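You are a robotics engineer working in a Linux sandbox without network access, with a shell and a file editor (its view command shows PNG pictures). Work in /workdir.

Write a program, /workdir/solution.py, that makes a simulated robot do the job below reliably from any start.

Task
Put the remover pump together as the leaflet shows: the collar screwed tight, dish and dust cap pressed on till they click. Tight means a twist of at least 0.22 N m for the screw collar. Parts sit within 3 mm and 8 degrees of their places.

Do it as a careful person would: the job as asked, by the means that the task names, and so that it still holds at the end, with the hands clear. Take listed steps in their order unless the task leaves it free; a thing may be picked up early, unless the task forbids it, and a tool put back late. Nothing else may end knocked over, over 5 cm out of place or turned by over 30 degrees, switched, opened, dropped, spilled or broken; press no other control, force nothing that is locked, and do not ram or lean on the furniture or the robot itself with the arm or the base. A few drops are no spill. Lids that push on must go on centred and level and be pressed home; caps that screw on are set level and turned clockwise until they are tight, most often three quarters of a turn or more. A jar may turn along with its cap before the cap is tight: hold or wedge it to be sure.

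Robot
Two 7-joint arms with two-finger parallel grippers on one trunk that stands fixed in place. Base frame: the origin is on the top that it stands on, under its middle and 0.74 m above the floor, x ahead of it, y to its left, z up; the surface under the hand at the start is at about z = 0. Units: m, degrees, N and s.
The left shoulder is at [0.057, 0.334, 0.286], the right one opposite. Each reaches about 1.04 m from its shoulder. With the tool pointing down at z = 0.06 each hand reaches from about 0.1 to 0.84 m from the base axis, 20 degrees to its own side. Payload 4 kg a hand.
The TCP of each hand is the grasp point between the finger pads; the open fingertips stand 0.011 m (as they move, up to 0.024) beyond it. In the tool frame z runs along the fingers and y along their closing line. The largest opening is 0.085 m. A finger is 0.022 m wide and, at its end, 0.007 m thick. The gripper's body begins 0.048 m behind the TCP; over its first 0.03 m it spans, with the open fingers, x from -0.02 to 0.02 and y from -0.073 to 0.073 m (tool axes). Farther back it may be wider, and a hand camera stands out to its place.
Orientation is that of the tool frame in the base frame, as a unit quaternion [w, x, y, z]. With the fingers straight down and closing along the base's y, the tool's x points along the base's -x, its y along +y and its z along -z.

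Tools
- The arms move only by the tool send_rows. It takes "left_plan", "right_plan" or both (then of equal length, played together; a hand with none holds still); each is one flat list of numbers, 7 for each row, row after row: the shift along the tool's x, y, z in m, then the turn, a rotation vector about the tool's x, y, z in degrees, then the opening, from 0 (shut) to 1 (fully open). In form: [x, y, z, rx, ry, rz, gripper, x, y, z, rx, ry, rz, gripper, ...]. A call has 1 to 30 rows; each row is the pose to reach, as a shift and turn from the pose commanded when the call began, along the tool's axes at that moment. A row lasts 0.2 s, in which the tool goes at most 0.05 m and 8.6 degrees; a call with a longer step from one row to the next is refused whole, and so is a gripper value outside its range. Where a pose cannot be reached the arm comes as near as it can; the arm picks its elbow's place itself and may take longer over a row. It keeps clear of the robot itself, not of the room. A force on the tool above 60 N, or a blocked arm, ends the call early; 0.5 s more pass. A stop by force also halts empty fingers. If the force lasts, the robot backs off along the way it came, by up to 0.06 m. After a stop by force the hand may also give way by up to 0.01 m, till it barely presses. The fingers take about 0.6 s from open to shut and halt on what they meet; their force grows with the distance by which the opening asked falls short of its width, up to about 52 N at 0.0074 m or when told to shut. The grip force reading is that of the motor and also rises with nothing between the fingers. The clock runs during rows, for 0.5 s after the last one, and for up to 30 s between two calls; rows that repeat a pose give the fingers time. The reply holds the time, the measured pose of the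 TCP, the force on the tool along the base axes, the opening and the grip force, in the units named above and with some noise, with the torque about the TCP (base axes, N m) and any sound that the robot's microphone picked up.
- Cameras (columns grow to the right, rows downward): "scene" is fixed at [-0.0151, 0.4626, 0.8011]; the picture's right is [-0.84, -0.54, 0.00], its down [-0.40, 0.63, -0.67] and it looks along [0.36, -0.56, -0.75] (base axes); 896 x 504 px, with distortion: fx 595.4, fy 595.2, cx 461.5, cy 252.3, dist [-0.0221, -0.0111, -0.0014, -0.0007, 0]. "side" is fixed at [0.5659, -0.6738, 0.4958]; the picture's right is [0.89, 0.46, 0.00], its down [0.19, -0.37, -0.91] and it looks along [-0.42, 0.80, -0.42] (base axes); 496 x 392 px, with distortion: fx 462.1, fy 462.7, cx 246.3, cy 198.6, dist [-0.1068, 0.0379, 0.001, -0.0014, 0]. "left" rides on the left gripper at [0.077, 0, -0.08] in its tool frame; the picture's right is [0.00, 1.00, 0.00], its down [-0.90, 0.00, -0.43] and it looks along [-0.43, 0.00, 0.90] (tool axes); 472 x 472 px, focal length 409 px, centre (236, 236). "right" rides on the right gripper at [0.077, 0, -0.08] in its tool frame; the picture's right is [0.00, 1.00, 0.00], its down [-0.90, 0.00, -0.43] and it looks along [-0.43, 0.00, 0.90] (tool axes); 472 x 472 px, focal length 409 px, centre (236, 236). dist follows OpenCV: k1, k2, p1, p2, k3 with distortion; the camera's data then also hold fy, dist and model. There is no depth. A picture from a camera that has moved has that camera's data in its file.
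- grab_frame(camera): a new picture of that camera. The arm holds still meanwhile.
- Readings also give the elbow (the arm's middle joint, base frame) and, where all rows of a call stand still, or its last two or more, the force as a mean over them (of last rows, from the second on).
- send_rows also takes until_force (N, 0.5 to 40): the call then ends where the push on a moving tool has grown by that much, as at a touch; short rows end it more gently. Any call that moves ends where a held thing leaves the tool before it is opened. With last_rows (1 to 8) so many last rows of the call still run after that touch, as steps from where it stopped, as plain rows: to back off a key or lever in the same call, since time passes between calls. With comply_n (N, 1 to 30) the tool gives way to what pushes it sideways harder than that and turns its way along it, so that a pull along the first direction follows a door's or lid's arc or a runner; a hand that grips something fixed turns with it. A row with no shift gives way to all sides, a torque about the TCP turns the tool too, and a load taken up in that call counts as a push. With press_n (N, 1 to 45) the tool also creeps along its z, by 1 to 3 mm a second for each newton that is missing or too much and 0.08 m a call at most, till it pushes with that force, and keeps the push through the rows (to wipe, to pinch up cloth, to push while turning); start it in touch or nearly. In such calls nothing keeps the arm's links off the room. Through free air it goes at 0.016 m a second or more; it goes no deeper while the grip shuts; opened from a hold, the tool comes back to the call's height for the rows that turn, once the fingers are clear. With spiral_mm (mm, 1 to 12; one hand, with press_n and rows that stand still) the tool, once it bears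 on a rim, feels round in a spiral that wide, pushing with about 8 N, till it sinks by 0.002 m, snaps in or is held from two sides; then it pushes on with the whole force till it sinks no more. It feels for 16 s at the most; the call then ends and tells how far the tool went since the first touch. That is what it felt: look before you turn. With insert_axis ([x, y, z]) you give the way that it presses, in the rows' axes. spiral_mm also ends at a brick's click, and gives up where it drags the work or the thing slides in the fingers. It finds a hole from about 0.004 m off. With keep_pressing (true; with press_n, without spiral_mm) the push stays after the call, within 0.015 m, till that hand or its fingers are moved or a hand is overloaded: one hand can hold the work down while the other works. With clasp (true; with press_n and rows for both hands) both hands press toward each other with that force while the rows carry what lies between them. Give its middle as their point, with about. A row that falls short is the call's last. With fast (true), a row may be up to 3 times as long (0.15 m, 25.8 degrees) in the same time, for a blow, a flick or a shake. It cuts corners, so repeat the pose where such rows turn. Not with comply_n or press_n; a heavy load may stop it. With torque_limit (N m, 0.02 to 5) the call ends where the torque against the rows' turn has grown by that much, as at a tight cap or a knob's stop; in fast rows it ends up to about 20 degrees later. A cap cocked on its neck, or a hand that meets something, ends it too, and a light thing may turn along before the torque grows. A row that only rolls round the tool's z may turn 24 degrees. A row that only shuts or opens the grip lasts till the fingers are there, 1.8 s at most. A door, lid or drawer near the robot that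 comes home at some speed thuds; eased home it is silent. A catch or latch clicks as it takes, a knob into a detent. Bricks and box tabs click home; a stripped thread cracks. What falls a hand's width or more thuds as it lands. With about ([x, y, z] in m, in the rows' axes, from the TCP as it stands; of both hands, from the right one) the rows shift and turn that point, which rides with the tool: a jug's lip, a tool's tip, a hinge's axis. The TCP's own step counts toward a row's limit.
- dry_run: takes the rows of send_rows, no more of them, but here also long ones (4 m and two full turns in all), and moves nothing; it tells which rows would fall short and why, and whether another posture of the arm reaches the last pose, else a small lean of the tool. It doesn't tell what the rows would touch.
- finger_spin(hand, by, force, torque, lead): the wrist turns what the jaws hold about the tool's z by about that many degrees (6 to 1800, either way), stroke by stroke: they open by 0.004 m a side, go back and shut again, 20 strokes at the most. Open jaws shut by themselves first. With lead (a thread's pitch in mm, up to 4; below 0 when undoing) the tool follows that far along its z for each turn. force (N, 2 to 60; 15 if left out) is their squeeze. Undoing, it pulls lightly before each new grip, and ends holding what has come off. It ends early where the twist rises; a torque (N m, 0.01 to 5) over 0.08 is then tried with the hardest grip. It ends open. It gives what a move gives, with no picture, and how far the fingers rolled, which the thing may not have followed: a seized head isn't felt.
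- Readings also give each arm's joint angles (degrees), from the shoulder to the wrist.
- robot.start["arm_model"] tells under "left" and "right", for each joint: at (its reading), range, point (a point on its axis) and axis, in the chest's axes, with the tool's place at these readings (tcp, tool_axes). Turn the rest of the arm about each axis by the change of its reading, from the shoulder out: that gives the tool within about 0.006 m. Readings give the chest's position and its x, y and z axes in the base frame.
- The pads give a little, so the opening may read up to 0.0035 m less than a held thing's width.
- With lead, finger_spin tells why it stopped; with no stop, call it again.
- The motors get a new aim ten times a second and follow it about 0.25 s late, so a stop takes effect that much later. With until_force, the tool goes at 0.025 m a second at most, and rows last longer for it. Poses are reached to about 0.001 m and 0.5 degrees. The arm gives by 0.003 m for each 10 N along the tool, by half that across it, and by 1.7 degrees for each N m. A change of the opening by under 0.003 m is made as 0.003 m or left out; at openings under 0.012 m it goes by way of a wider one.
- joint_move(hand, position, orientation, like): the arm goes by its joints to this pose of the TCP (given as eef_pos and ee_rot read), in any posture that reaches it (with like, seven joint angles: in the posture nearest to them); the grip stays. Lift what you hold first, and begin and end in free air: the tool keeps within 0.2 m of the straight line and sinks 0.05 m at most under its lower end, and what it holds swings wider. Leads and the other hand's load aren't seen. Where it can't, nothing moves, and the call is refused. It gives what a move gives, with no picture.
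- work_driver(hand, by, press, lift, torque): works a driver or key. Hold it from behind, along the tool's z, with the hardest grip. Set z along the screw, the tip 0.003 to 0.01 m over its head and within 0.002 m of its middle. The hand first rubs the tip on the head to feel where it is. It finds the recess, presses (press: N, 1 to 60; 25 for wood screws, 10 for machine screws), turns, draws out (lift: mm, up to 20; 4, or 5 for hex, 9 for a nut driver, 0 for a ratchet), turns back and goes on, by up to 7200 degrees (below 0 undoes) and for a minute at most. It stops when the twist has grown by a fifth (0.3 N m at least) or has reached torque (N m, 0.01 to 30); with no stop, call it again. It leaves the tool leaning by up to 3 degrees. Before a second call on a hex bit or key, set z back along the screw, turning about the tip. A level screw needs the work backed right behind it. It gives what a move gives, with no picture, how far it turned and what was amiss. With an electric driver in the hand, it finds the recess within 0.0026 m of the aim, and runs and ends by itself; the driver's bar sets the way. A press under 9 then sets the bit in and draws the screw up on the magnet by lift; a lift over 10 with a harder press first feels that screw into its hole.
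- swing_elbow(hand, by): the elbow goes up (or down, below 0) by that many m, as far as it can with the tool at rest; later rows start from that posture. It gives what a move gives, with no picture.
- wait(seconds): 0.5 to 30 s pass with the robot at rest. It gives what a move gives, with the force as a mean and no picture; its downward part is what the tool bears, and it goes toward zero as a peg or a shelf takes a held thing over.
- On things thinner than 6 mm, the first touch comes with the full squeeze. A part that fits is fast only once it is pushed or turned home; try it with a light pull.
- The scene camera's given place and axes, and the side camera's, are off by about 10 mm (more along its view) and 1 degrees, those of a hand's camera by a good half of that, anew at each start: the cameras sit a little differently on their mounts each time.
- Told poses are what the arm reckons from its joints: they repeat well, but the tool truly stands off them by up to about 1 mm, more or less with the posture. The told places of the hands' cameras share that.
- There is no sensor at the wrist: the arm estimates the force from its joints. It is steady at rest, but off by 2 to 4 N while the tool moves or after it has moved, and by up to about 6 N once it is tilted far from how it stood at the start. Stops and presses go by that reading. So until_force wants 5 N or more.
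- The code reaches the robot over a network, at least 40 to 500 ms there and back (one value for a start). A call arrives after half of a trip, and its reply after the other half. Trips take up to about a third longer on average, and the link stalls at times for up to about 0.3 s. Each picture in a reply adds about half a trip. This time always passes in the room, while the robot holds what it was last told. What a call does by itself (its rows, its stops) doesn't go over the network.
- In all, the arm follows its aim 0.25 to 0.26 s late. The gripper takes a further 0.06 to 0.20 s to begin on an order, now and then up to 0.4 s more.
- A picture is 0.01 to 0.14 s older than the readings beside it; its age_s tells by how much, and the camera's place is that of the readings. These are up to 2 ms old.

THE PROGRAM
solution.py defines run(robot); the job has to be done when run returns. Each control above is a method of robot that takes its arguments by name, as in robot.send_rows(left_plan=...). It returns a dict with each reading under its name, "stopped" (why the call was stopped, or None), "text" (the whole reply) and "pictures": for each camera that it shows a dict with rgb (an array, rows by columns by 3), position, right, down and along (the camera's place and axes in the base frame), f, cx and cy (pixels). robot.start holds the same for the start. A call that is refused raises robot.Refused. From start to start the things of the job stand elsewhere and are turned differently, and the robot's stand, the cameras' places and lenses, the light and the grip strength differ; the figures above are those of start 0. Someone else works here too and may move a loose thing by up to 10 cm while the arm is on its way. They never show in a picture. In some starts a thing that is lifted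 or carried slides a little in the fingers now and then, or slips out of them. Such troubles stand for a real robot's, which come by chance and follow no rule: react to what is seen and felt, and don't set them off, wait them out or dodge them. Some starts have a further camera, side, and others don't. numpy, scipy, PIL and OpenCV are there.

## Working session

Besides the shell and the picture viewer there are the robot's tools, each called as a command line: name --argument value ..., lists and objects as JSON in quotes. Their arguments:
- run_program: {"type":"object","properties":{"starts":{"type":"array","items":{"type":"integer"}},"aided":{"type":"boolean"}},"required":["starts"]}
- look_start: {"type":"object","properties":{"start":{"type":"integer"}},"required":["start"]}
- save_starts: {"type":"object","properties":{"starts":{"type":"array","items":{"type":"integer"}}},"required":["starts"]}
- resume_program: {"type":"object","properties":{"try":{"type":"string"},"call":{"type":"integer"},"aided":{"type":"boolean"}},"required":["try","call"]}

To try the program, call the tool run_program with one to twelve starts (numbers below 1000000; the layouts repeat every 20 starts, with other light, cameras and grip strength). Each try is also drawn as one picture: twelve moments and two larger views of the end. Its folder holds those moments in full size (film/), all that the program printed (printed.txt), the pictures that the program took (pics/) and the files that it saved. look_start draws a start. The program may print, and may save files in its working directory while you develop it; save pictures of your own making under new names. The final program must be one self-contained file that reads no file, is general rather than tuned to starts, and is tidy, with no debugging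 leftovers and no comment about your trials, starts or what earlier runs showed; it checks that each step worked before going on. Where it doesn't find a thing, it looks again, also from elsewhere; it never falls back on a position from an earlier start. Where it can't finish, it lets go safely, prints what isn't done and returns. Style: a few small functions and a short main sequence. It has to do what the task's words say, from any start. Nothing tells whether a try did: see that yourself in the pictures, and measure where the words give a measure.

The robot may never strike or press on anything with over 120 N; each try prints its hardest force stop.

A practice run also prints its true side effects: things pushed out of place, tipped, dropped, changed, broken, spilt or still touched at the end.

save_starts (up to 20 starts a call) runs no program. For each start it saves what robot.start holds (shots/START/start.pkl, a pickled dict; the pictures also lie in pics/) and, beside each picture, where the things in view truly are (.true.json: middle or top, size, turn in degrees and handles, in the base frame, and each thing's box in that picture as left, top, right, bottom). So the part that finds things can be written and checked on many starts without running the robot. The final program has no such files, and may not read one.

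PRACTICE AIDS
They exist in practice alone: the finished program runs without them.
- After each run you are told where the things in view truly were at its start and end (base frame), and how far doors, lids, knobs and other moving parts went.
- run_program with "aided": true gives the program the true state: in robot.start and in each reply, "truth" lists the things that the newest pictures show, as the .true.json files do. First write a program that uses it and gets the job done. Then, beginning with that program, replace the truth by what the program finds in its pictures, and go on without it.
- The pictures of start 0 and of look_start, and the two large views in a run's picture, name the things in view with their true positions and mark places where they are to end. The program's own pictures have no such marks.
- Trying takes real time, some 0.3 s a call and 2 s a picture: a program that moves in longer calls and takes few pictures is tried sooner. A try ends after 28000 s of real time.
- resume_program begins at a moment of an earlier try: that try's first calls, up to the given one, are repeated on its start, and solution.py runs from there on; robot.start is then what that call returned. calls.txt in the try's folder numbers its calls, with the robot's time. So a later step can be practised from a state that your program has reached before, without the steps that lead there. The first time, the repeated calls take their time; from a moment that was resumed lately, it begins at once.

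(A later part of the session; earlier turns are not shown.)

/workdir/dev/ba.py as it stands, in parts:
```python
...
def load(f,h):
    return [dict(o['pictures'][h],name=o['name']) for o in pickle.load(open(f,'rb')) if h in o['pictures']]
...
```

```bash
cd /workdir && cat src/c_fit.py src/d_search.py src/e_hand.py
```

```text
# ---------------------------------------------------------------- measuring in pictures

def sample(image, pixels):
    return cv2.remap(image, np.float32(pixels), None, cv2.INTER_LINEAR, borderMode=cv2.BORDER_REPLICATE)


def doubled(directions):
    """Directions with their angle doubled, so that an edge reads the same from both of its sides."""
    x, y = directions[..., 0], directions[..., 1]
    return np.stack([x * x - y * y, 2 * x * y], -1)


class View:
    """A hand camera's picture. The mount corrects the camera's told pose and is shared by all of its views."""

    def __init__(self, picture, mount, tool, width):
        self.lab = cv2.cvtColor(cv2.GaussianBlur(picture["rgb"].astype(np.float32) / 255, (0, 0), .6), cv2.COLOR_RGB2Lab)
        axes = Rotation.from_matrix(np.c_[picture["right"], picture["down"], picture["along"]]).as_matrix()
        self.told, self.mount, self.tool = frame(picture["position"], axes), mount, tool
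        self.focal, self.centre = picture["f"], np.array([picture["cx"], picture["cy"]]) - .5
        self.fingers = gripper_boxes(width)[:8] + np.array([[-MM], [MM]]) / 2
        slopes = np.stack(np.gradient(self.lab, axis=(1, 0)), -1)
        energy = cv2.GaussianBlur((slopes ** 2).sum((2, 3)), (0, 0), .8)
        self.grain = cv2.GaussianBlur(doubled(slopes).sum(2), (0, 0), .8) / (energy[..., None] + 5)

    @property
    def pose(self):
        return self.told @ self.mount

    def project(self, points):
        local = carry(inverse(self.pose), points)
        return local[..., :2] / np.maximum(local[..., 2:], MM) * self.focal + self.centre

    def shows(self, points):
        """Which points are inside the picture and not behind the fingers."""
        eye = carry(inverse(self.tool), self.pose[:3, 3])
        reach = (self.fingers[:, :, None] - eye) / (carry(inverse(self.tool), points) - eye + 1e-9)
        behind = (np.maximum(reach.min(1).max(2), 0) < np.minimum(reach.max(1).min(2), 1)).any(0)
        return (np.abs(self.project(points) - self.centre) < self.centre - 4).all(1) & ~behind

    def outline(self, shape, pose, others=()):
        """A thing's edges that neither it nor the others hide: places, pixels and normals in the picture."""
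        eye = self.pose[:3, 3]
        points, tangents = shape.edges(carry(inverse(pose), eye), 2 * MM)
        points, ahead = carry(pose, points), carry(pose, points + tangents * 1e-4)
        seen = self.shows(points)
        for other, where, *_ in others:
            seen &= ~other.hides(carry(inverse(where), points), carry(inverse(where), eye))
        pixels = self.project(points[seen])
        along = self.project(ahead[seen]) - pixels + 1e-12
        return points[seen], pixels, unit(along[:, ::-1] * (1, -1))

    def nearest_edges(self, pixels, normals, reach):
        """How far along each normal the likeliest edge lies (pixels), and its strength from 0 to 1."""
        offsets = np.arange(-reach - 1.5, reach + 1.6, .5)
        grid, side = pixels[:, None] + offsets[:, None] * normals[:, None], normals[:, None, ::-1] * (1, -1)
        colours = sum(sample(self.lab, grid + k * side) for k in (-1, 0, 1)) / 3
        slope = np.linalg.norm(colours[:, 3:] - colours[:, :-3], axis=2)
        before, here, after, offsets = slope[:, :-2], slope[:, 1:-1], slope[:, 2:], offsets[1:-4] + .75
        strength = np.where((here >= before) & (here > after), here ** 2 / (here ** 2 + 16), 0)
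        pick = np.arange(len(pixels)), (strength * np.exp(-(offsets / reach) ** 2)).argmax(1)
        fine = .25 * (after - before)[pick] / np.maximum((2 * here - before - after)[pick], 1e-6)
        return offsets[pick[1]] + np.clip(fine, -.25, .25), strength[pick]

    def best_shift(self, pixels, normals, reach):
        """Like nearest_edges, for the one shift in the picture that suits the whole outline best."""
        shifts = np.mgrid[-reach:reach + 1:2, -reach:reach + 1:2].reshape(2, -1).T
        match = (sample(cv2.GaussianBlur(self.grain, (0, 0), 1.2), pixels + shifts[:, None]) * doubled(normals)).sum(2)
        best = (match.mean(1) * np.exp(-(shifts ** 2).sum(1) / reach ** 2 / 4)).argmax()
        return normals @ shifts[best], np.maximum(match[best], 0)

    def sensitivity(self, points, normals):
        """Pixels along each normal for each metre that its point moves."""
        local = carry(inverse(self.pose), points)
        rate = np.c_[normals, -(normals * local[:, :2]).sum(1) / local[:, 2]] * self.focal / local[:, 2:]
        return rate @ self.pose[:3, :3].T


def nudged(pose, step, pivot):
    """The pose after a small shift and a turn (radians) about a pivot."""
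    return frame(pivot + step[:3]) @ turn(np.degrees(step[3:])) @ frame(-pivot) @ pose


def play(sideways, upward, tilt, yaw=1e-3):
    """How far a fit may move a thing, in mm and degrees."""
    return np.r_[np.array([sideways, sideways, upward]) * MM, np.radians([tilt, tilt, yaw])] + 1e-7


def fit(things, views, reaches=(5, 4, 3, 2, 2, 1.5), mount=None):
    """Move things (shape, pose, play), and a camera's mount if given, till their edges meet those that are seen."""
    size = 6 * len(things) + 6
    freedom = np.concatenate([thing[2] for thing in things] + [play(6, 6, 1, 1) if mount is not None else play(0, 0, 0, 0)])
    placed, moved = [thing[:2] for thing in things], np.zeros(size)
    for reach in reaches:
        rows, misses, weights = [np.zeros((0, size))], [[]], [[]]
        for (k, (shape, pose)), view in itertools.product(enumerate(placed), views):
            points, pixels, normals = view.outline(shape, pose, placed[:k] + placed[k + 1:] if len(views) == 1 else ())
            if len(points) > 5:
                miss, strength = (view.best_shift if reach > 8 else view.nearest_edges)(pixels, normals, reach)
                rate, camera = view.sensitivity(points, normals), view.pose
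                row = np.zeros((len(points), size))
                row[:, 6 * k:6 * k + 6] = np.c_[rate, np.cross(points - middle(shape, pose), rate)]
                row[:, -6:] = -np.c_[rate @ camera[:3, :3], np.cross(points - camera[:3, 3], rate) @ camera[:3, :3]]
                rows.append(row), misses.append(miss), weights.append(strength)
        rows, misses, weights, step = np.vstack(rows), np.concatenate(misses), np.concatenate(weights), np.zeros(size)
        for scale in (reach, reach / 2, reach / 3, reach / 4):
            trust = weights / (1 + ((misses - rows @ step) / scale) ** 2) ** 2 / 4
            step = np.linalg.solve(rows.T * trust @ rows + np.diag(freedom ** -2.), rows.T * trust @ misses - moved / freedom ** 2)
        moved += step
        placed = [(shape, nudged(pose, step[6 * k:6 * k + 6], middle(shape, pose))) for k, (shape, pose) in enumerate(placed)]
        if mount is not None:
            mount[:] = mount @ nudged(np.eye(4), step[-6:], np.zeros(3))
    return [pose for _, pose in placed]


def middle(shape, pose):
    return carry(pose, Z * getattr(shape, "height", 0) / 2)


def agreement(shape, pose, views, others=()):
    """How well a thing's edges are borne out by the pictures, from 0 to 1."""
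    matches = [np.zeros(20)]
    for view in views:
        _, pixels, normals = view.outline(shape, pose, others)
        if len(pixels):
            matches.append((sample(view.grain, pixels[None])[0] * doubled(normals)).sum(1))
    return np.concatenate(matches).mean()


def colours(shape, pose, views):
    """The Lab colours of a thing's visible skin."""
    found = [np.zeros((1, 3))]
    for view in views:
        points = carry(pose, shape.skin[~shape.hides(shape.skin, carry(inverse(pose), view.pose[:3, 3]))])
        points = points[view.shows(points)]
        if len(points):
            found.append(sample(view.lab, view.project(points)[None])[0])
    return np.vstack(found)


# ---------------------------------------------------------------- searching the table

class Chart:
    """The edges that several views agree on, as maps of the table at each height."""
    CELL, CORNER, SIZE, BORDER = 2 * MM, np.array([.07, -.5]), (500, 270), 130

    def __init__(self, views, blur=1.3):
        self.views, self.levels, self.fields = views, {}, []
        for view in views:
            rays = np.c_[(np.mgrid[2:472:4, 2:472:4].T.reshape(-1, 2) - view.centre) / view.focal, np.ones(118 * 118)]
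            clear = cv2.resize(np.float32(view.shows(carry(view.pose, rays))).reshape(118, 118), (472, 472))
            grain = cv2.GaussianBlur(view.grain, (0, 0), blur) * clear[..., None]
            c, s = doubled(unit(view.pose[:2, 0]))
            self.fields.append(np.float32(np.dstack([grain @ [c, s], grain @ [s, -c], clear])))

    def level(self, k):
        """Two maps of edge direction, 4 k mm above the table."""
        if k not in self.levels:
            cells = np.array([[0, 0], [1, 0], [1, 1], [0, 1]]) * self.SIZE[::-1] / 2 + np.array(self.SIZE[::-1]) / 4
            corners, total = np.c_[self.CORNER + cells * self.CELL, np.full(4, 4 * k * MM)], 0
            for view, field in zip(self.views, self.fields):
                local = carry(inverse(view.pose), corners)
                warp = cv2.getPerspectiveTransform(np.float32(local[:, :2] / local[:, 2:] * view.focal + view.centre), np.float32(cells[:, ::-1]))
                total = total + cv2.warpPerspective(field, warp, self.SIZE)
            self.levels[k] = [np.pad(total[..., c] / (total[..., 2] + .5), self.BORDER) for c in (0, 1)]
        return self.levels[k]

    def candidates(self, shape, rests, count=1, allowed=None):
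        """The best poses of a thing, of the given ways to rest, at different places."""
        best, which = np.full(self.SIZE[::-1], -1, np.float32), np.zeros(self.SIZE[::-1], int)
        for k, rest in enumerate(rests):
            points, tangents = shape.edges(carry(inverse(rest), Z * .4), 3 * MM)
            weights, score = -doubled(tangents @ rest[:3, :3].T), np.zeros_like(best)
            for (i, j, height), pair in zip(np.int32(np.round(carry(rest, points) / (self.CELL, self.CELL, 4 * MM))) + (self.BORDER, self.BORDER, 0), weights):
                for layer, weight in zip(self.level(height), pair / (np.linalg.norm(weights, axis=1).sum() + 5)):
                    cv2.scaleAdd(layer[i:i + self.SIZE[1], j:j + self.SIZE[0]], weight, score, score)
            which[score > best] = k
            best = np.maximum(best, score)
        cells = np.argwhere(best == cv2.dilate(best, np.ones((7, 7))))
        poses = (frame([*(self.CORNER + cell * self.CELL), 0]) @ rests[which[tuple(cell)]] for cell in cells[np.argsort(-best[tuple(cells.T)])])
        return list(itertools.islice(filter(allowed, poses) if allowed else poses, count))


def resting(shape, tilts, floors=(0, .01)):
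    """Poses of a thing about the origin, at each tilt in all directions, with its lowest point on each floor."""
    poses = []
    for tilt in tilts:
        lever = shape.height / 2 * np.sin(np.radians(tilt)) + shape.radius * (.5 if 0 < tilt < 180 else 0)
        for bearing in np.linspace(0, 360, int(lever / MM * 1.1) + 1, endpoint=False):
            pose = turn(Z * bearing) @ turn(Y * tilt) @ frame(-Z * shape.height / 2)
            poses += [frame(Z * (floor - carry(pose, shape.skin)[:, 2].min())) @ pose for floor in floors]
    return poses


# ---------------------------------------------------------------- the hands

FULL_WIDTH = 0.085
DOWN = turn((0, 180, 0))


def downward(place, yaw=0, tilt=(0, 0, 0)):
    return frame(place) @ turn(tilt) @ turn(Z * yaw) @ DOWN


class Hand:
    def __init__(self, robot, name, readings):
        self.robot, self.name, self.readings = robot, name, readings
        self.side = 1 if name == "left" else -1
        self.mount = np.eye(4)
        self.aim, self.opening = self.pose, FULL_WIDTH

    def reading(self, key):
        return np.array(self.readings[f"{self.name}_{key}"])

    @property
    def pose(self):
        return frame(self.reading("eef_pos"), Rotation.from_quat(np.roll(self.reading("ee_rot"), -1)).as_matrix())

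    def call(self, control, **arguments):
        reply = getattr(self.robot, control)(**arguments)
        self.readings.update(reply)
        return reply

    def look(self):
        return View(self.robot.grab_frame(camera=self.name)["pictures"][self.name], self.mount)

    def posture(self, pose):
        """A pose's tilt, its yaw within the wrist's range, and how far that is wound from the middle of the range."""
        tilt = swing(-Z, pose[:3, 2])
        wrist = carry(pose, (0, 0, -.3)) - (.06, self.side * .33, 0)
        middle = np.degrees(np.arctan2(wrist[1], wrist[0])) + self.side * 155
        wound = (turn_of(inverse(tilt) @ pose @ DOWN)[2] - middle + 180) % 360 - 180
        return turn_of(tilt), middle + wound, wound

    def send(self, poses, **options):
        """One call of rows through the poses. The aim follows the commanded pose, drawn towards the measured one."""
        rows = [[*step[:3, 3], *turn_of(step), self.opening / FULL_WIDTH] for step in inverse(self.aim) @ np.array(poses)]
        reply = self.call("send_rows", **{self.name + "_plan": np.ravel(rows).tolist()}, **options)
        miss = inverse(poses[-1]) @ self.pose
        arrived = not reply["stopped"] and np.linalg.norm(miss[:3, 3]) < 4 * MM and np.linalg.norm(turn_of(miss)) < 2
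        self.aim = poses[-1] @ frame(.2 * miss[:3, 3]) @ turn(.2 * turn_of(miss)) if arrived else self.pose
        return arrived

    def move(self, goal, stride=.045, **options):
        """Go straight to a pose, turning the way that the wrist allows."""
        start, end = (np.r_[pose[:3, 3], np.hstack(self.posture(pose)[:2])] for pose in (self.aim, goal))
        way = end - start
        count = int(max(np.linalg.norm(way[:3]) / stride, (np.linalg.norm(way[3:6]) + abs(way[6])) / 8.2)) + 1
        poses = [downward(s[:3], s[6], s[3:6]) for s in np.linspace(start, end, count + 1)[1:]]
        return all(self.send(poses[k:k + 20], **options) for k in range(0, count, 20))

    def settle(self, goal, tolerance=.35 * MM):
        """Go to a pose and correct till the measured pose is as near to it as the joints allow."""
        self.move(goal)
        for _ in range(5):
            miss = goal[:3, 3] - self.pose[:3, 3]
            if np.linalg.norm(miss @ goal[:3, :2]) < tolerance:
                break
            self.send([frame(.7 * miss) @ self.aim])

    def grip(self, width):
        self.opening = min(width, FULL_WIDTH)
        self.send([self.aim] * 3)
        return float(self.reading("grip_width"))
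```

```bash
cd /workdir && cat dev/lib.py dev/t3.py dev/spy.py dev/s1.py dev/x0.py dev/pics.py
```

```text
import glob,pickle,json,sys,time
for _f in sorted(glob.glob('/workdir/src/[a-y]_*.py')): exec(compile(open(_f).read(),_f,'exec'))
def views(f,h,mount):
    out=[]
    for o in pickle.load(open(f,'rb')):
        if h in o['pictures']:
            s=o['state']; tool=frame(s[h+'_eef_pos'],Rotation.from_quat(np.roll(s[h+'_ee_rot'],-1)).as_matrix())
            v=View(o['pictures'][h],mount,tool,s[h+'_grip_width']); v.rgb=o['pictures'][h]['rgb']; v.name=o.get('name'); v.o=o; out.append(v)
    return out
def truth(s):
    T={}
    for f in glob.glob(f'/workdir/shots/{s%20}/pics/*.true.json'):
        for t in json.load(open(f))['things']: T[t['name'].split()[-1]]=t
    return T
def vtruth(V):
    return {t['name'].split()[-1]:t for v in V for t in v.o.get('truth',[])}
def overlay(v,things,sc=3,crop=None,col=(0,0,255)):
    im=cv2.resize(v.rgb[...,::-1],None,fx=sc,fy=sc,interpolation=cv2.INTER_CUBIC)
    for k,(sh,pose) in enumerate(things):
        _,px,_=v.outline(sh,pose,things[:k]+things[k+1:])
        for p in px: cv2.circle(im,tuple(int(x) for x in ((p+.5)*sc-.5)*16),12,col,-1,cv2.LINE_AA,4)
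    if crop is not None:
        c,r=crop; c=np.int32((v.project(np.array(c))+.5)*sc); r=int(r*sc)
        im=cv2.copyMakeBorder(im,2000,2000,2000,2000,0); c=np.clip(c,-1000,2400)+2000; im=im[c[1]-r:c[1]+r,c[0]-r:c[0]+r].copy()
    cv2.putText(im,str(v.name),(3,14),0,.5,(0,255,255)); return im
def mont(ims,cols,f='v/a.png'):
    h=max(i.shape[0] for i in ims); w=max(i.shape[1] for i in ims)
    M=np.zeros((-(-len(ims)//cols)*h,cols*w,3),np.uint8)
    for k,i in enumerate(ims): M[k//cols*h:k//cols*h+i.shape[0],k%cols*w:k%cols*w+i.shape[1]]=i
    cv2.imwrite(f,M)
np.set_printoptions(precision=2,suppress=True,linewidth=170)
STARTS=[21,23,26,27,28,29,30,33,36,37]
exec(open('dev/lib.py').read())
out={}
for s in STARTS:
    for h in('left','right'):
        t0=time.time(); m=np.eye(4); V=views(f'runs/022_start{s}/log.pkl',h,m); T=vtruth(V)
        C=Chart(V[:3],3)
        board=C.candidates(BOARD,[turn(Z*a) for a in range(-24,25,2)])[0]
        bottle=C.candidates(BOTTLE,[frame(Z*.01)])[0]
        e0=board[:2,3]*1e3-np.array(T['board']['centre'][:2])*1e3; b0=bottle[:2,3]*1e3-np.array(T['bottle']['centre'][:2])*1e3
        board,bottle=fit([(BOARD,board,play(10,0,0,3)),(BOTTLE,bottle,play(10,0,0))],V,(30,14,6,4,3,2,2,1.5),m)
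        print(s,h[0],e0,b0,'|',board[:2,3]*1e3-np.array(T['board']['centre'][:2])*1e3,bottle[:2,3]*1e3-np.array(T['bottle']['centre'][:2])*1e3,'%.2f %.2f'%(agreement(BOARD,board,V),agreement(BOTTLE,bottle,V)),m[:3,3]*1e3,turn_of(m),'%.1fs'%(time.time()-t0))
        out[s,h]=m,board,bottle
pickle.dump(out,open('dev/cal.pkl','wb'))


# ---- development only
import pickle, sys, time, builtins
np.set_printoptions(precision=2,suppress=True,linewidth=200)
class Spy:
    def __init__(s,robot):
        s.r=robot; s.start=robot.start; s.Refused=robot.Refused; s.log=[]; s.last=robot.start; s.f=open('trace.txt','w'); s.n=0
        s.truth=robot.start.get('truth'); s.tag=''
    def T(s,n):
        for t in s.truth:
            if n in t['name'] and 'leaflet' not in t['name']: return t
    def note(s,*a):
        builtins.print('##',*a,file=s.f); s.f.flush()
    def __getattr__(s,name):
        def f(**kw):
            o=getattr(s.r,name)(**kw); s.n+=1
            if 'truth' in o: s.truth=o['truth']
            if name=='grab_frame':
                o['state']={k:v for k,v in s.last.items() if k!='pictures'}; o['name']=f'{s.n}{s.tag}'; s.log.append(o)
                s.f.write(f'{s.n} picture {kw["camera"]} {s.tag}\n')
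            elif 'time' in o:
                s.last=o; h=kw.get('hand') or ('left' if 'left_plan' in kw else 'right')
                std=('time','left_','right_','chest','left joints','right joints')
                extra=[l for l in o['text'].split('\n') if not l.startswith(std)]
                opt={k:v for k,v in kw.items() if not k.endswith('_plan') and k not in('hand','position','orientation','like')}
                s.f.write(f"{s.n} {h[0]} t={o['time']} p={np.round(np.array(o[h+'_eef_pos'])*1e3,1).tolist()} F={o[h+'_force']} M={o[h+'_moment']} w={o[h+'_grip_width']*1e3:.1f}/{o[h+'_grip_force']} {opt or ''} {extra or ''} q={[int(x) for x in o[h+'_joint angles']]}\n".replace(', ',' '))
            else: s.f.write(f"{s.n} {name} {o['text']}\n")
            s.f.flush(); return o
        return f
    def save(s): pickle.dump(s.log,open('log.pkl','wb'))
def park(h):
    g=downward([.3,h.side*.62,.34],h.side*160)
    h.call('joint_move',hand=h.name,position=g[:3,3].tolist(),orientation=np.roll(Rotation.from_matrix(g[:3,:3]).as_quat(),1).tolist(),like=[-50,8,0,100,0,70,70]); h.aim=g
def run(robot):
    r=Spy(robot); rd=dict(robot.start); hands=Hand(r,'left',rd),Hand(r,'right',rd)
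    for h in hands:
        h.send([frame(Z*.04*k)@h.aim for k in (1,2)])
        try: park(h)
        except robot.Refused as e: print('refused',e)
    for h in hands:
        s=h.side
        for x,y in ((.31,.385),(.34,.25),(.30,.115)):
            h.move(downward([x,s*y,.265],s*90,[-s*25.5,0,0])); h.look()
        for x,yaw in ((.27,0),(.34,180)):
            h.move(downward([x,s*.05,.2],s*yaw)); h.look()
        h.move(downward([.3,s*.62,.34],s*160))
    r.save()
M0={'left':frame(np.array([1.76,-7.54,2.06])*MM)@turn([.13,.2,-.24]),'right':frame(np.array([.78,1.02,-7.25])*MM)@turn([-.02,-.09,.76])}
FLAT=[.003,.003,1e-5,1e-5,1e-5,1e-5]; FREE=[.003]*3+[.05]*3
def setup(robot):
    r=Spy(robot); rd=dict(robot.start); L,R=Hand(r,'left',rd),Hand(r,'right',rd)
    for h in (L,R): h.mount[:]=M0[h.name]; h.opening=min(float(h.reading('grip_width')),.085)
    return r,L,R
def up(h,d=.08): h.move(frame(Z*d)@h.aim)
def pr(r,n,p): r.note(n,p[:3,3]*1e3,p[:3,2]*57.3)
def tr(r,*ns):
    for n in ns:
        t=r.T(n); r.note('truth',n,t and (t['centre'],t['yaw'],t['tilt'],t['size']))
def run(robot):
    r,L,R=setup(robot)
    try: main(r,L,R)
    finally: r.save()
def park(h):
    g=downward([.3,h.side*.62,.28],h.side*(50+130)); h.move(g)
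    h.call('joint_move',hand=h.name,position=g[:3,3].tolist(),orientation=np.roll(Rotation.from_matrix(g[:3,:3]).as_quat(),1).tolist(),like=[-50,10,0,108,0,62,50]); h.aim=g
import sys,pickle,cv2,numpy as np
d,cols,sc=sys.argv[1],int(sys.argv[2]),float(sys.argv[3]); sel=sys.argv[4:]
L=pickle.load(open(d+'/log.pkl','rb')); ims=[]
import re
for o in L:
    n=int(re.match(r'\d+',o['name']).group())
    if sel and not any(int(s.split('-')[0])<=n<=int(s.split('-')[-1]) for s in sel): continue
    for c,p in o['pictures'].items():
        im=cv2.resize(p['rgb'][...,::-1],(int(472*sc),int(472*sc*p['rgb'].shape[0]/p['rgb'].shape[1])),interpolation=cv2.INTER_AREA if sc<1 else cv2.INTER_CUBIC); cv2.putText(im,o['name']+' '+c[0],(3,14),0,.5,(0,0,255)); ims.append(im)
h=w=int(472*sc); M=np.zeros((-(-len(ims)//cols)*h,cols*w,3),np.uint8)
for k,i in enumerate(ims): M[k//cols*h:k//cols*h+i.shape[0],k%cols*w:k%cols*w+i.shape[1]]=i
cv2.imwrite('/workdir/v/a.png',M)
```

```bash
cd /workdir && cat dev/x2.py dev/x6.py dev/x8.py dev/x9.py; python3 -c "
import json
for t in json.load(open('shots/0/pics/000_scene.true.json'))['things']: print(t)"
```

```text
def run(robot):
    r,L,R=setup(robot)
    try: main(r,L,R)
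    finally: r.save()
def park(h):
    g=downward([.3,h.side*.62,.28],h.side*(50+130)); h.move(g)
    h.call('joint_move',hand=h.name,position=g[:3,3].tolist(),orientation=np.roll(Rotation.from_matrix(g[:3,:3]).as_quat(),1).tolist(),like=[-50,10,0,108,0,62,50]); h.aim=g
def main(r,L,R):
    park(R)
    L.opening=.055
    seal=frame([.2352,.081,.018]); bottle=frame([.3256,.0014,.0105])
    g=downward(seal[:3,3]+Z*(fingertip(.036)-.0003),97)
    L.move(frame(Z*.1)@g); L.move(frame(Z*.03)@g)
    seal=fit([[SEAL,seal,FLAT]],[L.look()])[0]; pr(r,'seal',seal)
    g=downward(seal[:3,3]+Z*(fingertip(.036)-.0003),97); L.settle(g)
    for w in (.037,.034,.031):
        L.grip(w); L.look()
    L.grip(.04); L.grip(.033)
    held=inverse(L.pose)@seal
    up(L,.11); v=L.look(); s=fit([[SEAL,L.pose@held,FREE]],[v])[0]; pr(r,'inhand',inverse(L.pose)@s); tr(r,'seal'); held=inverse(L.pose)@s
    L.move(downward(bottle[:3,3]+Z*.115,97)); v=L.look()
    bottle,s=fit([[BOTTLE,bottle,FLAT],[SEAL,L.pose@held,FREE]],[v]); pr(r,'bottle',bottle); pr(r,'seal',s)
    d=bottle[:3,3]-s[:3,3]; d[2]=0
    g=frame(d)@L.pose; L.settle(g)
    L.move(frame(-Z*.018)@L.aim,stride=.002,until_force=5); L.look(); tr(r,'seal')
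    L.grip(.055); up(L,.03); L.look(); tr(r,'seal','bottle')
    # barrel
    up(L,.04)
    bar=frame([.2493,.2125,.0195])@swing(Z,[.93,-.29,.24])@frame([0,0,-.0435])
    a=bar[:3,2]; c=carry(bar,[0,0,.060]); yaw=np.degrees(np.arctan2(a[1],a[0]))
    g=downward(c+Z*(fingertip(.02)-.008),yaw); L.opening=.04
    L.move(frame(Z*.1)@g); L.settle(g); L.grip(.017); held=inverse(L.pose)@bar
    up(L,.15)
    g=downward([.3,0,.2],270,[-50,0,0]); L.move(downward([.3,.1,.22],150)); L.move(g); 
    bar=L.pose@held; a=bar[:3,2]; R.opening=.045
    g=downward(carry(bar,[0,0,.079+fingertip(.02)]),-90,turn_of(swing(Z,a)))
    R.move(g@frame(-Z*.1)); R.move(g@frame(-Z*.025))
    b2=fit([[BARREL,bar,FREE]],[R.look()],(10,8,6,4,3,2,2))[0]; pr(r,'bar by right',b2)
    g=downward(carry(b2,[0,0,.079+fingertip(.02)]),-90,turn_of(swing(Z,b2[:3,2])))
    R.settle(g); R.grip(.016); held=inverse(R.pose)@b2
    L.grip(.045); L.move(L.aim@frame(-Z*.06)); park(L)
    R.move(downward(bottle[:3,3]+Z*.19,-90)); v=R.look()
    bottle,bar=fit([[BOTTLE,bottle,FLAT],[BARREL,R.pose@held,FREE]],[v]); held=inverse(R.pose)@bar;pr(r,'held',held)
    def over(H,h,b): 
        p=H.pose@held; p=swing(p[:3,2],Z)@frame(axes=p[:3,:3]); p[:3,3]=b[:3,3]+Z*h; return p@inverse(held)
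    R.settle(over(R,.045,bottle))
    R.move(over(R,.003,bottle),stride=.004,until_force=6)
    R.grip(.04); up(R,.03); bar=fit([[BARREL,frame(Z*.0062)@bottle,FREE]],[R.look()])[0]; pr(r,'bar',bar); tr(r,'barrel','seal','bottle')
    for H,sh,c,n,depth,w,yaw,low in ((R,SPRING,[.2735,-.0493,.0105],'spring',.010,.013,-10,.0705),(L,PLUNGER,[.2255,.1605,.0105],'plunger',.012,.0078,60,.07)):
        p=frame(c); H.opening=.03
        if H is L: up(R,.06); park(R)
        g=downward(p[:3,3]+Z*(sh.height-depth+fingertip(w)),yaw)
        H.move(frame(Z*.11)@g); H.move(frame(Z*.03)@g); p=fit([[sh,p,FLAT]],[H.look()])[0]; pr(r,n,p)
        g=downward(p[:3,3]+Z*(sh.height-depth+fingertip(w)),yaw); H.settle(g); H.grip(w-.003); held=inverse(H.pose)@p; pr(r,'held',held)
        up(H,.12); H.move(over(H,.095,bar)); v=H.look(); tr(r,n)
        bar,p=fit([[BARREL,bar,FLAT],[sh,H.pose@held,[.001]*3+[.02]*3]],[v]); held=inverse(H.pose)@p; pr(r,'held',held); pr(r,'bar',bar)
        H.settle(over(H,.090,bar)); H.move(over(H,low,bar),stride=.002,until_force=5); H.look(); tr(r,n)
        H.grip(.03); up(H,.03); H.look(); tr(r,n,'barrel')
    # collar
    H=L; H.opening=.07; p=frame([.381,.103,.0205])@swing(Z,[.25,.04,.97])@frame([0,0,-.0154]); up(H,.03)
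    def cg(p): return downward(carry(p,[0,0,.008+fingertip(.047)]),9,turn_of(swing(Z,p[:3,2])))
    H.move(cg(p)@frame(-Z*.12)); H.move(cg(p)@frame(-Z*.04)); p=fit([[COLLAR,p,FREE]],[H.look()])[0]; pr(r,'collar',p)
    H.settle(cg(p)); H.grip(.04); held=inverse(H.pose)@p; pr(r,'held',held); up(H,.14)
    H.move(over(H,.125,bottle)); v=H.look()
    bottle,p=fit([[BOTTLE,bottle,FLAT],[COLLAR,H.pose@held,FREE]],[v]); held=inverse(H.pose)@p; pr(r,'held',held); pr(r,'bottle',bottle)
    H.settle(over(H,.105,bottle)); H.look()
    H.move(over(H,.06,bottle),stride=.003,until_force=8); H.look(); tr(r,'collar','plunger','bottle')
def main(r,L,R):
    up(L,.04); park(R); bottle=frame([.3258,.0004,.0105])
    # barrel
    up(L,.04)
    bar=frame([.2493,.2125,.0195])@swing(Z,[.93,-.29,.24])@frame([0,0,-.0435])
    a=bar[:3,2]; c=carry(bar,[0,0,.060]); yaw=np.degrees(np.arctan2(a[1],a[0]))
    g=downward(c+Z*(fingertip(.02)-.008),yaw); L.opening=.04
    L.move(frame(Z*.1)@g); L.move(g); L.grip(.017); held=inverse(L.pose)@bar
    up(L,.15)
    g=downward([.3,0,.2],270,[-50,0,0]); L.move(downward([.3,.1,.22],150)); L.move(g); 
    bar=L.pose@held; a=bar[:3,2]; R.opening=.045
    g=downward(carry(bar,[0,0,.079+fingertip(.02)]),-90,turn_of(swing(Z,a)))
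    R.move(g@frame(-Z*.1)); R.move(g@frame(-Z*.025))
    b2=fit([[BARREL,bar,FREE]],[R.look()],(10,8,6,4,3,2,2))[0]; pr(r,'bar by right',b2)
    g=downward(carry(b2,[0,0,.079+fingertip(.02)]),-90,turn_of(swing(Z,b2[:3,2])))
    R.move(g); R.grip(.016); held=inverse(R.pose)@b2
    L.grip(.045); L.move(L.aim@frame(-Z*.06)); park(L)
    R.move(downward(bottle[:3,3]+Z*.19,-90)); v=R.look()
    bottle,bar=fit([[BOTTLE,bottle,FLAT],[BARREL,R.pose@held,FREE]],[v]); held=inverse(R.pose)@bar;pr(r,'held',held)
    def over(H,h,b): 
        p=H.pose@held; p=swing(p[:3,2],Z)@frame(axes=p[:3,:3]); p[:3,3]=b[:3,3]+Z*h; return p@inverse(held)
    R.move(over(R,.045,bottle))
    R.move(over(R,.006,bottle),stride=.004,until_force=6)
    R.grip(.04); up(R,.03); bar=fit([[BARREL,frame(Z*.0072)@bottle,FREE]],[R.look()])[0]; pr(r,'bar',bar); tr(r,'barrel','seal','bottle')
    for H,sh,c,n,depth,w,yaw,low in ((R,SPRING,[.2735,-.0493,.0105],'spring',.010,.013,-10,.0705),(L,PLUNGER,[.2255,.1605,.0105],'plunger',.012,.0078,60,.07)):
        p=frame(c); H.opening=.03
        if H is L: up(R,.06); park(R)
        g=downward(p[:3,3]+Z*(sh.height-depth+fingertip(w)),yaw)
        H.move(frame(Z*.11)@g); H.move(frame(Z*.03)@g); p=fit([[sh,p,FLAT]],[H.look()])[0]; pr(r,n,p)
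        g=downward(p[:3,3]+Z*(sh.height-depth+fingertip(w)),yaw); H.move(g); H.grip(w-.003); held=inverse(H.pose)@p; pr(r,'held',held)
        up(H,.12); H.move(over(H,.095,bar)); v=H.look(); tr(r,n)
        bar,p=fit([[BARREL,bar,FLAT],[sh,H.pose@held,[.001]*3+[.02]*3]],[v]); held=inverse(H.pose)@p; pr(r,'held',held); pr(r,'bar',bar)
        H.move(over(H,.090,bar)); H.move(over(H,low,bar),stride=.002,until_force=5); H.look(); tr(r,n)
        H.grip(.03); up(H,.03); H.look(); tr(r,n,'barrel')
    # collar
    H=L; H.opening=.07; p=frame([.381,.103,.0205])@swing(Z,[.25,.04,.97])@frame([0,0,-.0154]); up(H,.03)
    def cg(p): return downward(carry(p,[0,0,.008+fingertip(.047)]),9,turn_of(swing(Z,p[:3,2])))
    H.move(cg(p)@frame(-Z*.12)); H.move(cg(p)@frame(-Z*.04)); p=fit([[COLLAR,p,FREE]],[H.look()])[0]; pr(r,'collar',p)
    H.move(cg(p)); H.grip(.04); held=inverse(H.pose)@p; pr(r,'held',held); up(H,.14)
    H.move(over(H,.125,bottle)); v=H.look()
    bottle,p=fit([[BOTTLE,bottle,FLAT],[COLLAR,H.pose@held,FREE]],[v]); held=inverse(H.pose)@p; pr(r,'held',held); pr(r,'bottle',bottle)
    H.move(over(H,.105,bottle)); H.look()
    H.move(over(H,.06,bottle),stride=.003,until_force=8); H.look(); tr(r,'collar','plunger','bottle')
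    for k in range(3):
        L.send([L.aim@turn(Z*a) for a in (0,0,0,0,0)],press_n=25); L.aim=L.pose
    tr(r,'collar','plunger','bottle')
def main(r,L,R):
    L.opening=0.03
    def st(): L.look(); c,b=r.T('collar'),r.T('bottle'); r.note('collar',c['centre'],c['yaw'],'bottle',b['centre'],b['yaw'],b['tilt'],'rel',(c['yaw']-b['yaw'])%360)
    L.send([L.aim]*6,press_n=44)
    for j in range(5):
        a=L.aim=L.pose; L.send([a@turn(Z*x) for x in (3,6,9)],press_n=44)
    st(); bottle=frame(L.pose[:3,3]*[1,1,0]+Z*.0105)
    L.grip(.06); L.aim=L.pose; up(L,.06); L.aim=L.pose
    def over(H,h,b): 
        p=H.pose@held; p=swing(p[:3,2],Z)@frame(axes=p[:3,:3]); p[:3,3]=b[:3,3]+Z*h; return p@inverse(held)
    for H,sh,c,n,depth,w,yaw,hi,low in ((L,DISH,[.257,-.002,.0105],'dish',.010,.039,90,.122,.09),(L,CAP,[.31,-.108,.0105],'cap',.018,.048,30,.128,.07)):
        p=frame(c); H.opening=w+.02
        g=downward(p[:3,3]+Z*(sh.height-depth+fingertip(w)),yaw)
        H.move(frame(Z*.15)@g); H.move(frame(Z*.04)@g); p=fit([[sh,p,FLAT]],[H.look()])[0]; pr(r,n,p)
        g=downward(p[:3,3]+Z*(sh.height-depth+fingertip(w)),yaw); H.move(g); H.grip(w-.008); held=inverse(H.pose)@p; pr(r,'held',held)
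        up(H,.15); H.move(over(H,hi+.015,bottle)); v=H.look(); tr(r,n)
        bottle,p=fit([[BOTTLE,bottle,FLAT],[sh,H.pose@held,[.001]*3+[.02]*3]],[v]); held=inverse(H.pose)@p; pr(r,'held',held); pr(r,'bottle',bottle)
        H.move(over(H,hi,bottle)); H.move(over(H,low,bottle),stride=.002,until_force=5); H.look(); tr(r,n,'plunger','bottle')
        for f in (10,17,24):
            H.aim=H.pose; H.send([H.aim]*8,press_n=f); H.look(); tr(r,n,'plunger')
        H.grip(w+.02); H.aim=H.pose; up(H,.05); H.aim=H.pose; H.look(); tr(r,n,'plunger','bottle')
        H.grip(.012); H.move(frame(-Z*.05)@H.aim,stride=.004,until_force=6)
        for f in (30,45):
            H.aim=H.pose; H.send([H.aim]*8,press_n=f); H.look(); tr(r,n,'plunger')
        H.aim=H.pose; up(H,.06); H.aim=H.pose; H.look(); tr(r,n,'plunger','bottle')
def main(r,L,R):
    bottle=frame([.337,-.0225,.0105])
    def over(H,h,b): 
        p=H.pose@held; p=swing(p[:3,2],Z)@frame(axes=p[:3,:3]); p[:3,3]=b[:3,3]+Z*h; return p@inverse(held)
    for H,sh,c,n,depth,w,yaw,hi,low in ((L,DISH,[.257,-.002,.0105],'dish',.010,.039,170,.122,.09),(L,CAP,[.31,-.108,.0105],'cap',.018,.048,30,.128,.07)):
        p=frame(c); H.opening=w+.02
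        g=downward(p[:3,3]+Z*(sh.height-depth+fingertip(w)),yaw)
        H.move(frame(Z*.15)@g); H.move(frame(Z*.04)@g); p=fit([[sh,p,FLAT]],[H.look()])[0]; pr(r,n,p)
        g=downward(p[:3,3]+Z*(sh.height-depth+fingertip(w)),yaw); H.move(g); H.grip(w-.008); held=inverse(H.pose)@p; pr(r,'held',held)
        up(H,.15); H.move(over(H,hi+.015,bottle)); v=H.look(); tr(r,n)
        bottle,p=fit([[BOTTLE,bottle,FLAT],[sh,H.pose@held,[.001]*3+[.02]*3]],[v]); held=inverse(H.pose)@p; pr(r,'held',held); pr(r,'bottle',bottle)
        H.move(over(H,hi,bottle)); H.move(over(H,low,bottle),stride=.002,until_force=5); H.look(); tr(r,n,'plunger','bottle')
        for f in (10,17,24):
            H.aim=H.pose; H.send([H.aim]*8,press_n=f); H.look(); tr(r,n,'plunger')
        H.grip(w+.02); H.aim=H.pose; up(H,.05); H.aim=H.pose; H.look(); tr(r,n,'plunger','bottle')
        H.grip(.0 if sh is DISH else .012); H.move(frame(-Z*.05)@H.aim,stride=.004,until_force=6)
        for f in (30,45):
            H.aim=H.pose; H.send([H.aim]*8,press_n=f); H.look(); tr(r,n,'plunger')
        H.aim=H.pose; up(H,.06); H.aim=H.pose; H.look(); tr(r,n,'plunger','bottle')
{'name': 'neck seal', 'centre': [0.236, 0.081, 0.02], 'size': [0.037, 0.037, 0.004], 'yaw': -83.0, 'tilt': 0, 'foot_top_z': [0.018, 0.022], 'box': [446, 367, 471, 390]}
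{'name': 'pump barrel', 'centre': [0.25, 0.212, 0.019], 'size': [0.036, 0.036, 0.087], 'yaw': 69.0, 'tilt': 76, 'foot_top_z': [-0.013, 0.051], 'box': [372, 413, 417, 471]}
{'name': 'coil spring', 'centre': [0.274, -0.05, 0.024], 'size': [0.014, 0.013, 0.028], 'yaw': 60.0, 'tilt': 0, 'foot_top_z': [0.01, 0.038], 'box': [479, 298, 488, 314]}
{'name': 'pump plunger', 'centre': [0.226, 0.16, 0.026], 'size': [0.014, 0.014, 0.032], 'yaw': -83.0, 'tilt': 0, 'foot_top_z': [0.01, 0.042], 'box': [428, 413, 439, 430]}
{'name': 'screw collar', 'centre': [0.381, 0.103, 0.021], 'size': [0.047, 0.047, 0.031], 'yaw': 92.0, 'tilt': 14, 'foot_top_z': [0.0, 0.042], 'box': [356, 326, 390, 361]}
{'name': 'pump dish', 'centre': [0.256, 0.0, 0.018], 'size': [0.039, 0.039, 0.015], 'yaw': 13.0, 'tilt': 0, 'foot_top_z': [0.01, 0.025], 'box': [464, 322, 489, 347]}
{'name': 'dust cap', 'centre': [0.309, -0.107, 0.03], 'size': [0.048, 0.048, 0.04], 'yaw': 167.0, 'tilt': 0, 'foot_top_z': [0.01, 0.05], 'box': [469, 255, 499, 291]}
{'name': 'ribbon reel', 'centre': [0.618, -0.286, 0.015], 'size': [0.096, 0.096, 0.029], 'yaw': 7.0, 'tilt': 0, 'foot_top_z': [0.0, 0.029], 'box': [400, 139, 426, 173]}
{'name': 'remover pump leaflet', 'centre': [0.538, 0.005, 0.133], 'size': [0.42, 0.193, 0.265], 'yaw': -82.0, 'tilt': 0, 'foot_top_z': [0.0, 0.265], 'box': [198, 70, 441, 385]}
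{'name': 'ribbon reel', 'centre': [0.594, -0.42, 0.015], 'size': [0.096, 0.096, 0.029], 'yaw': 7.0, 'tilt': 0, 'foot_top_z': [0.0, 0.029], 'box': [426, 112, 471, 149]}
{'name': 'pump bottle', 'centre': [0.326, 0.001, 0.051], 'size': [0.054, 0.054, 0.081], 'yaw': -83.0, 'tilt': 0, 'foot_top_z': [0.01, 0.091], 'box': [422, 279, 456, 331]}
{'name': 'wrapping paper pack', 'centre': [0.522, 0.458, 0.016], 'size': [0.26, 0.13, 0.032], 'yaw': -80.0, 'tilt': 0, 'foot_top_z': [0.0, 0.032]}
{'name': 'small work board', 'centre': [0.286, -0.004, 0.037], 'size': [0.46, 0.18, 0.074], 'yaw': -83.0, 'tilt': 0, 'foot_top_z': [0.0, 0.074], 'box': [338, 221, 563, 477]}
```

View /workdir/start0/pics/000_scene.png

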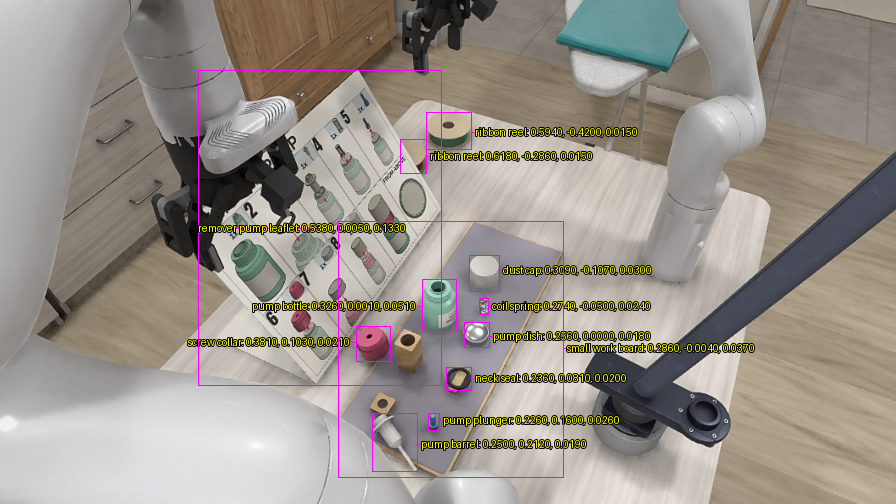

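```bash
cd /workdir && python3 dev/pics.py runs/022_start26 5 0.8 && cp v/a.png v/b.png && python3 dev/pics.py runs/022_start37 5 0.8
```

```text
(no output)
```

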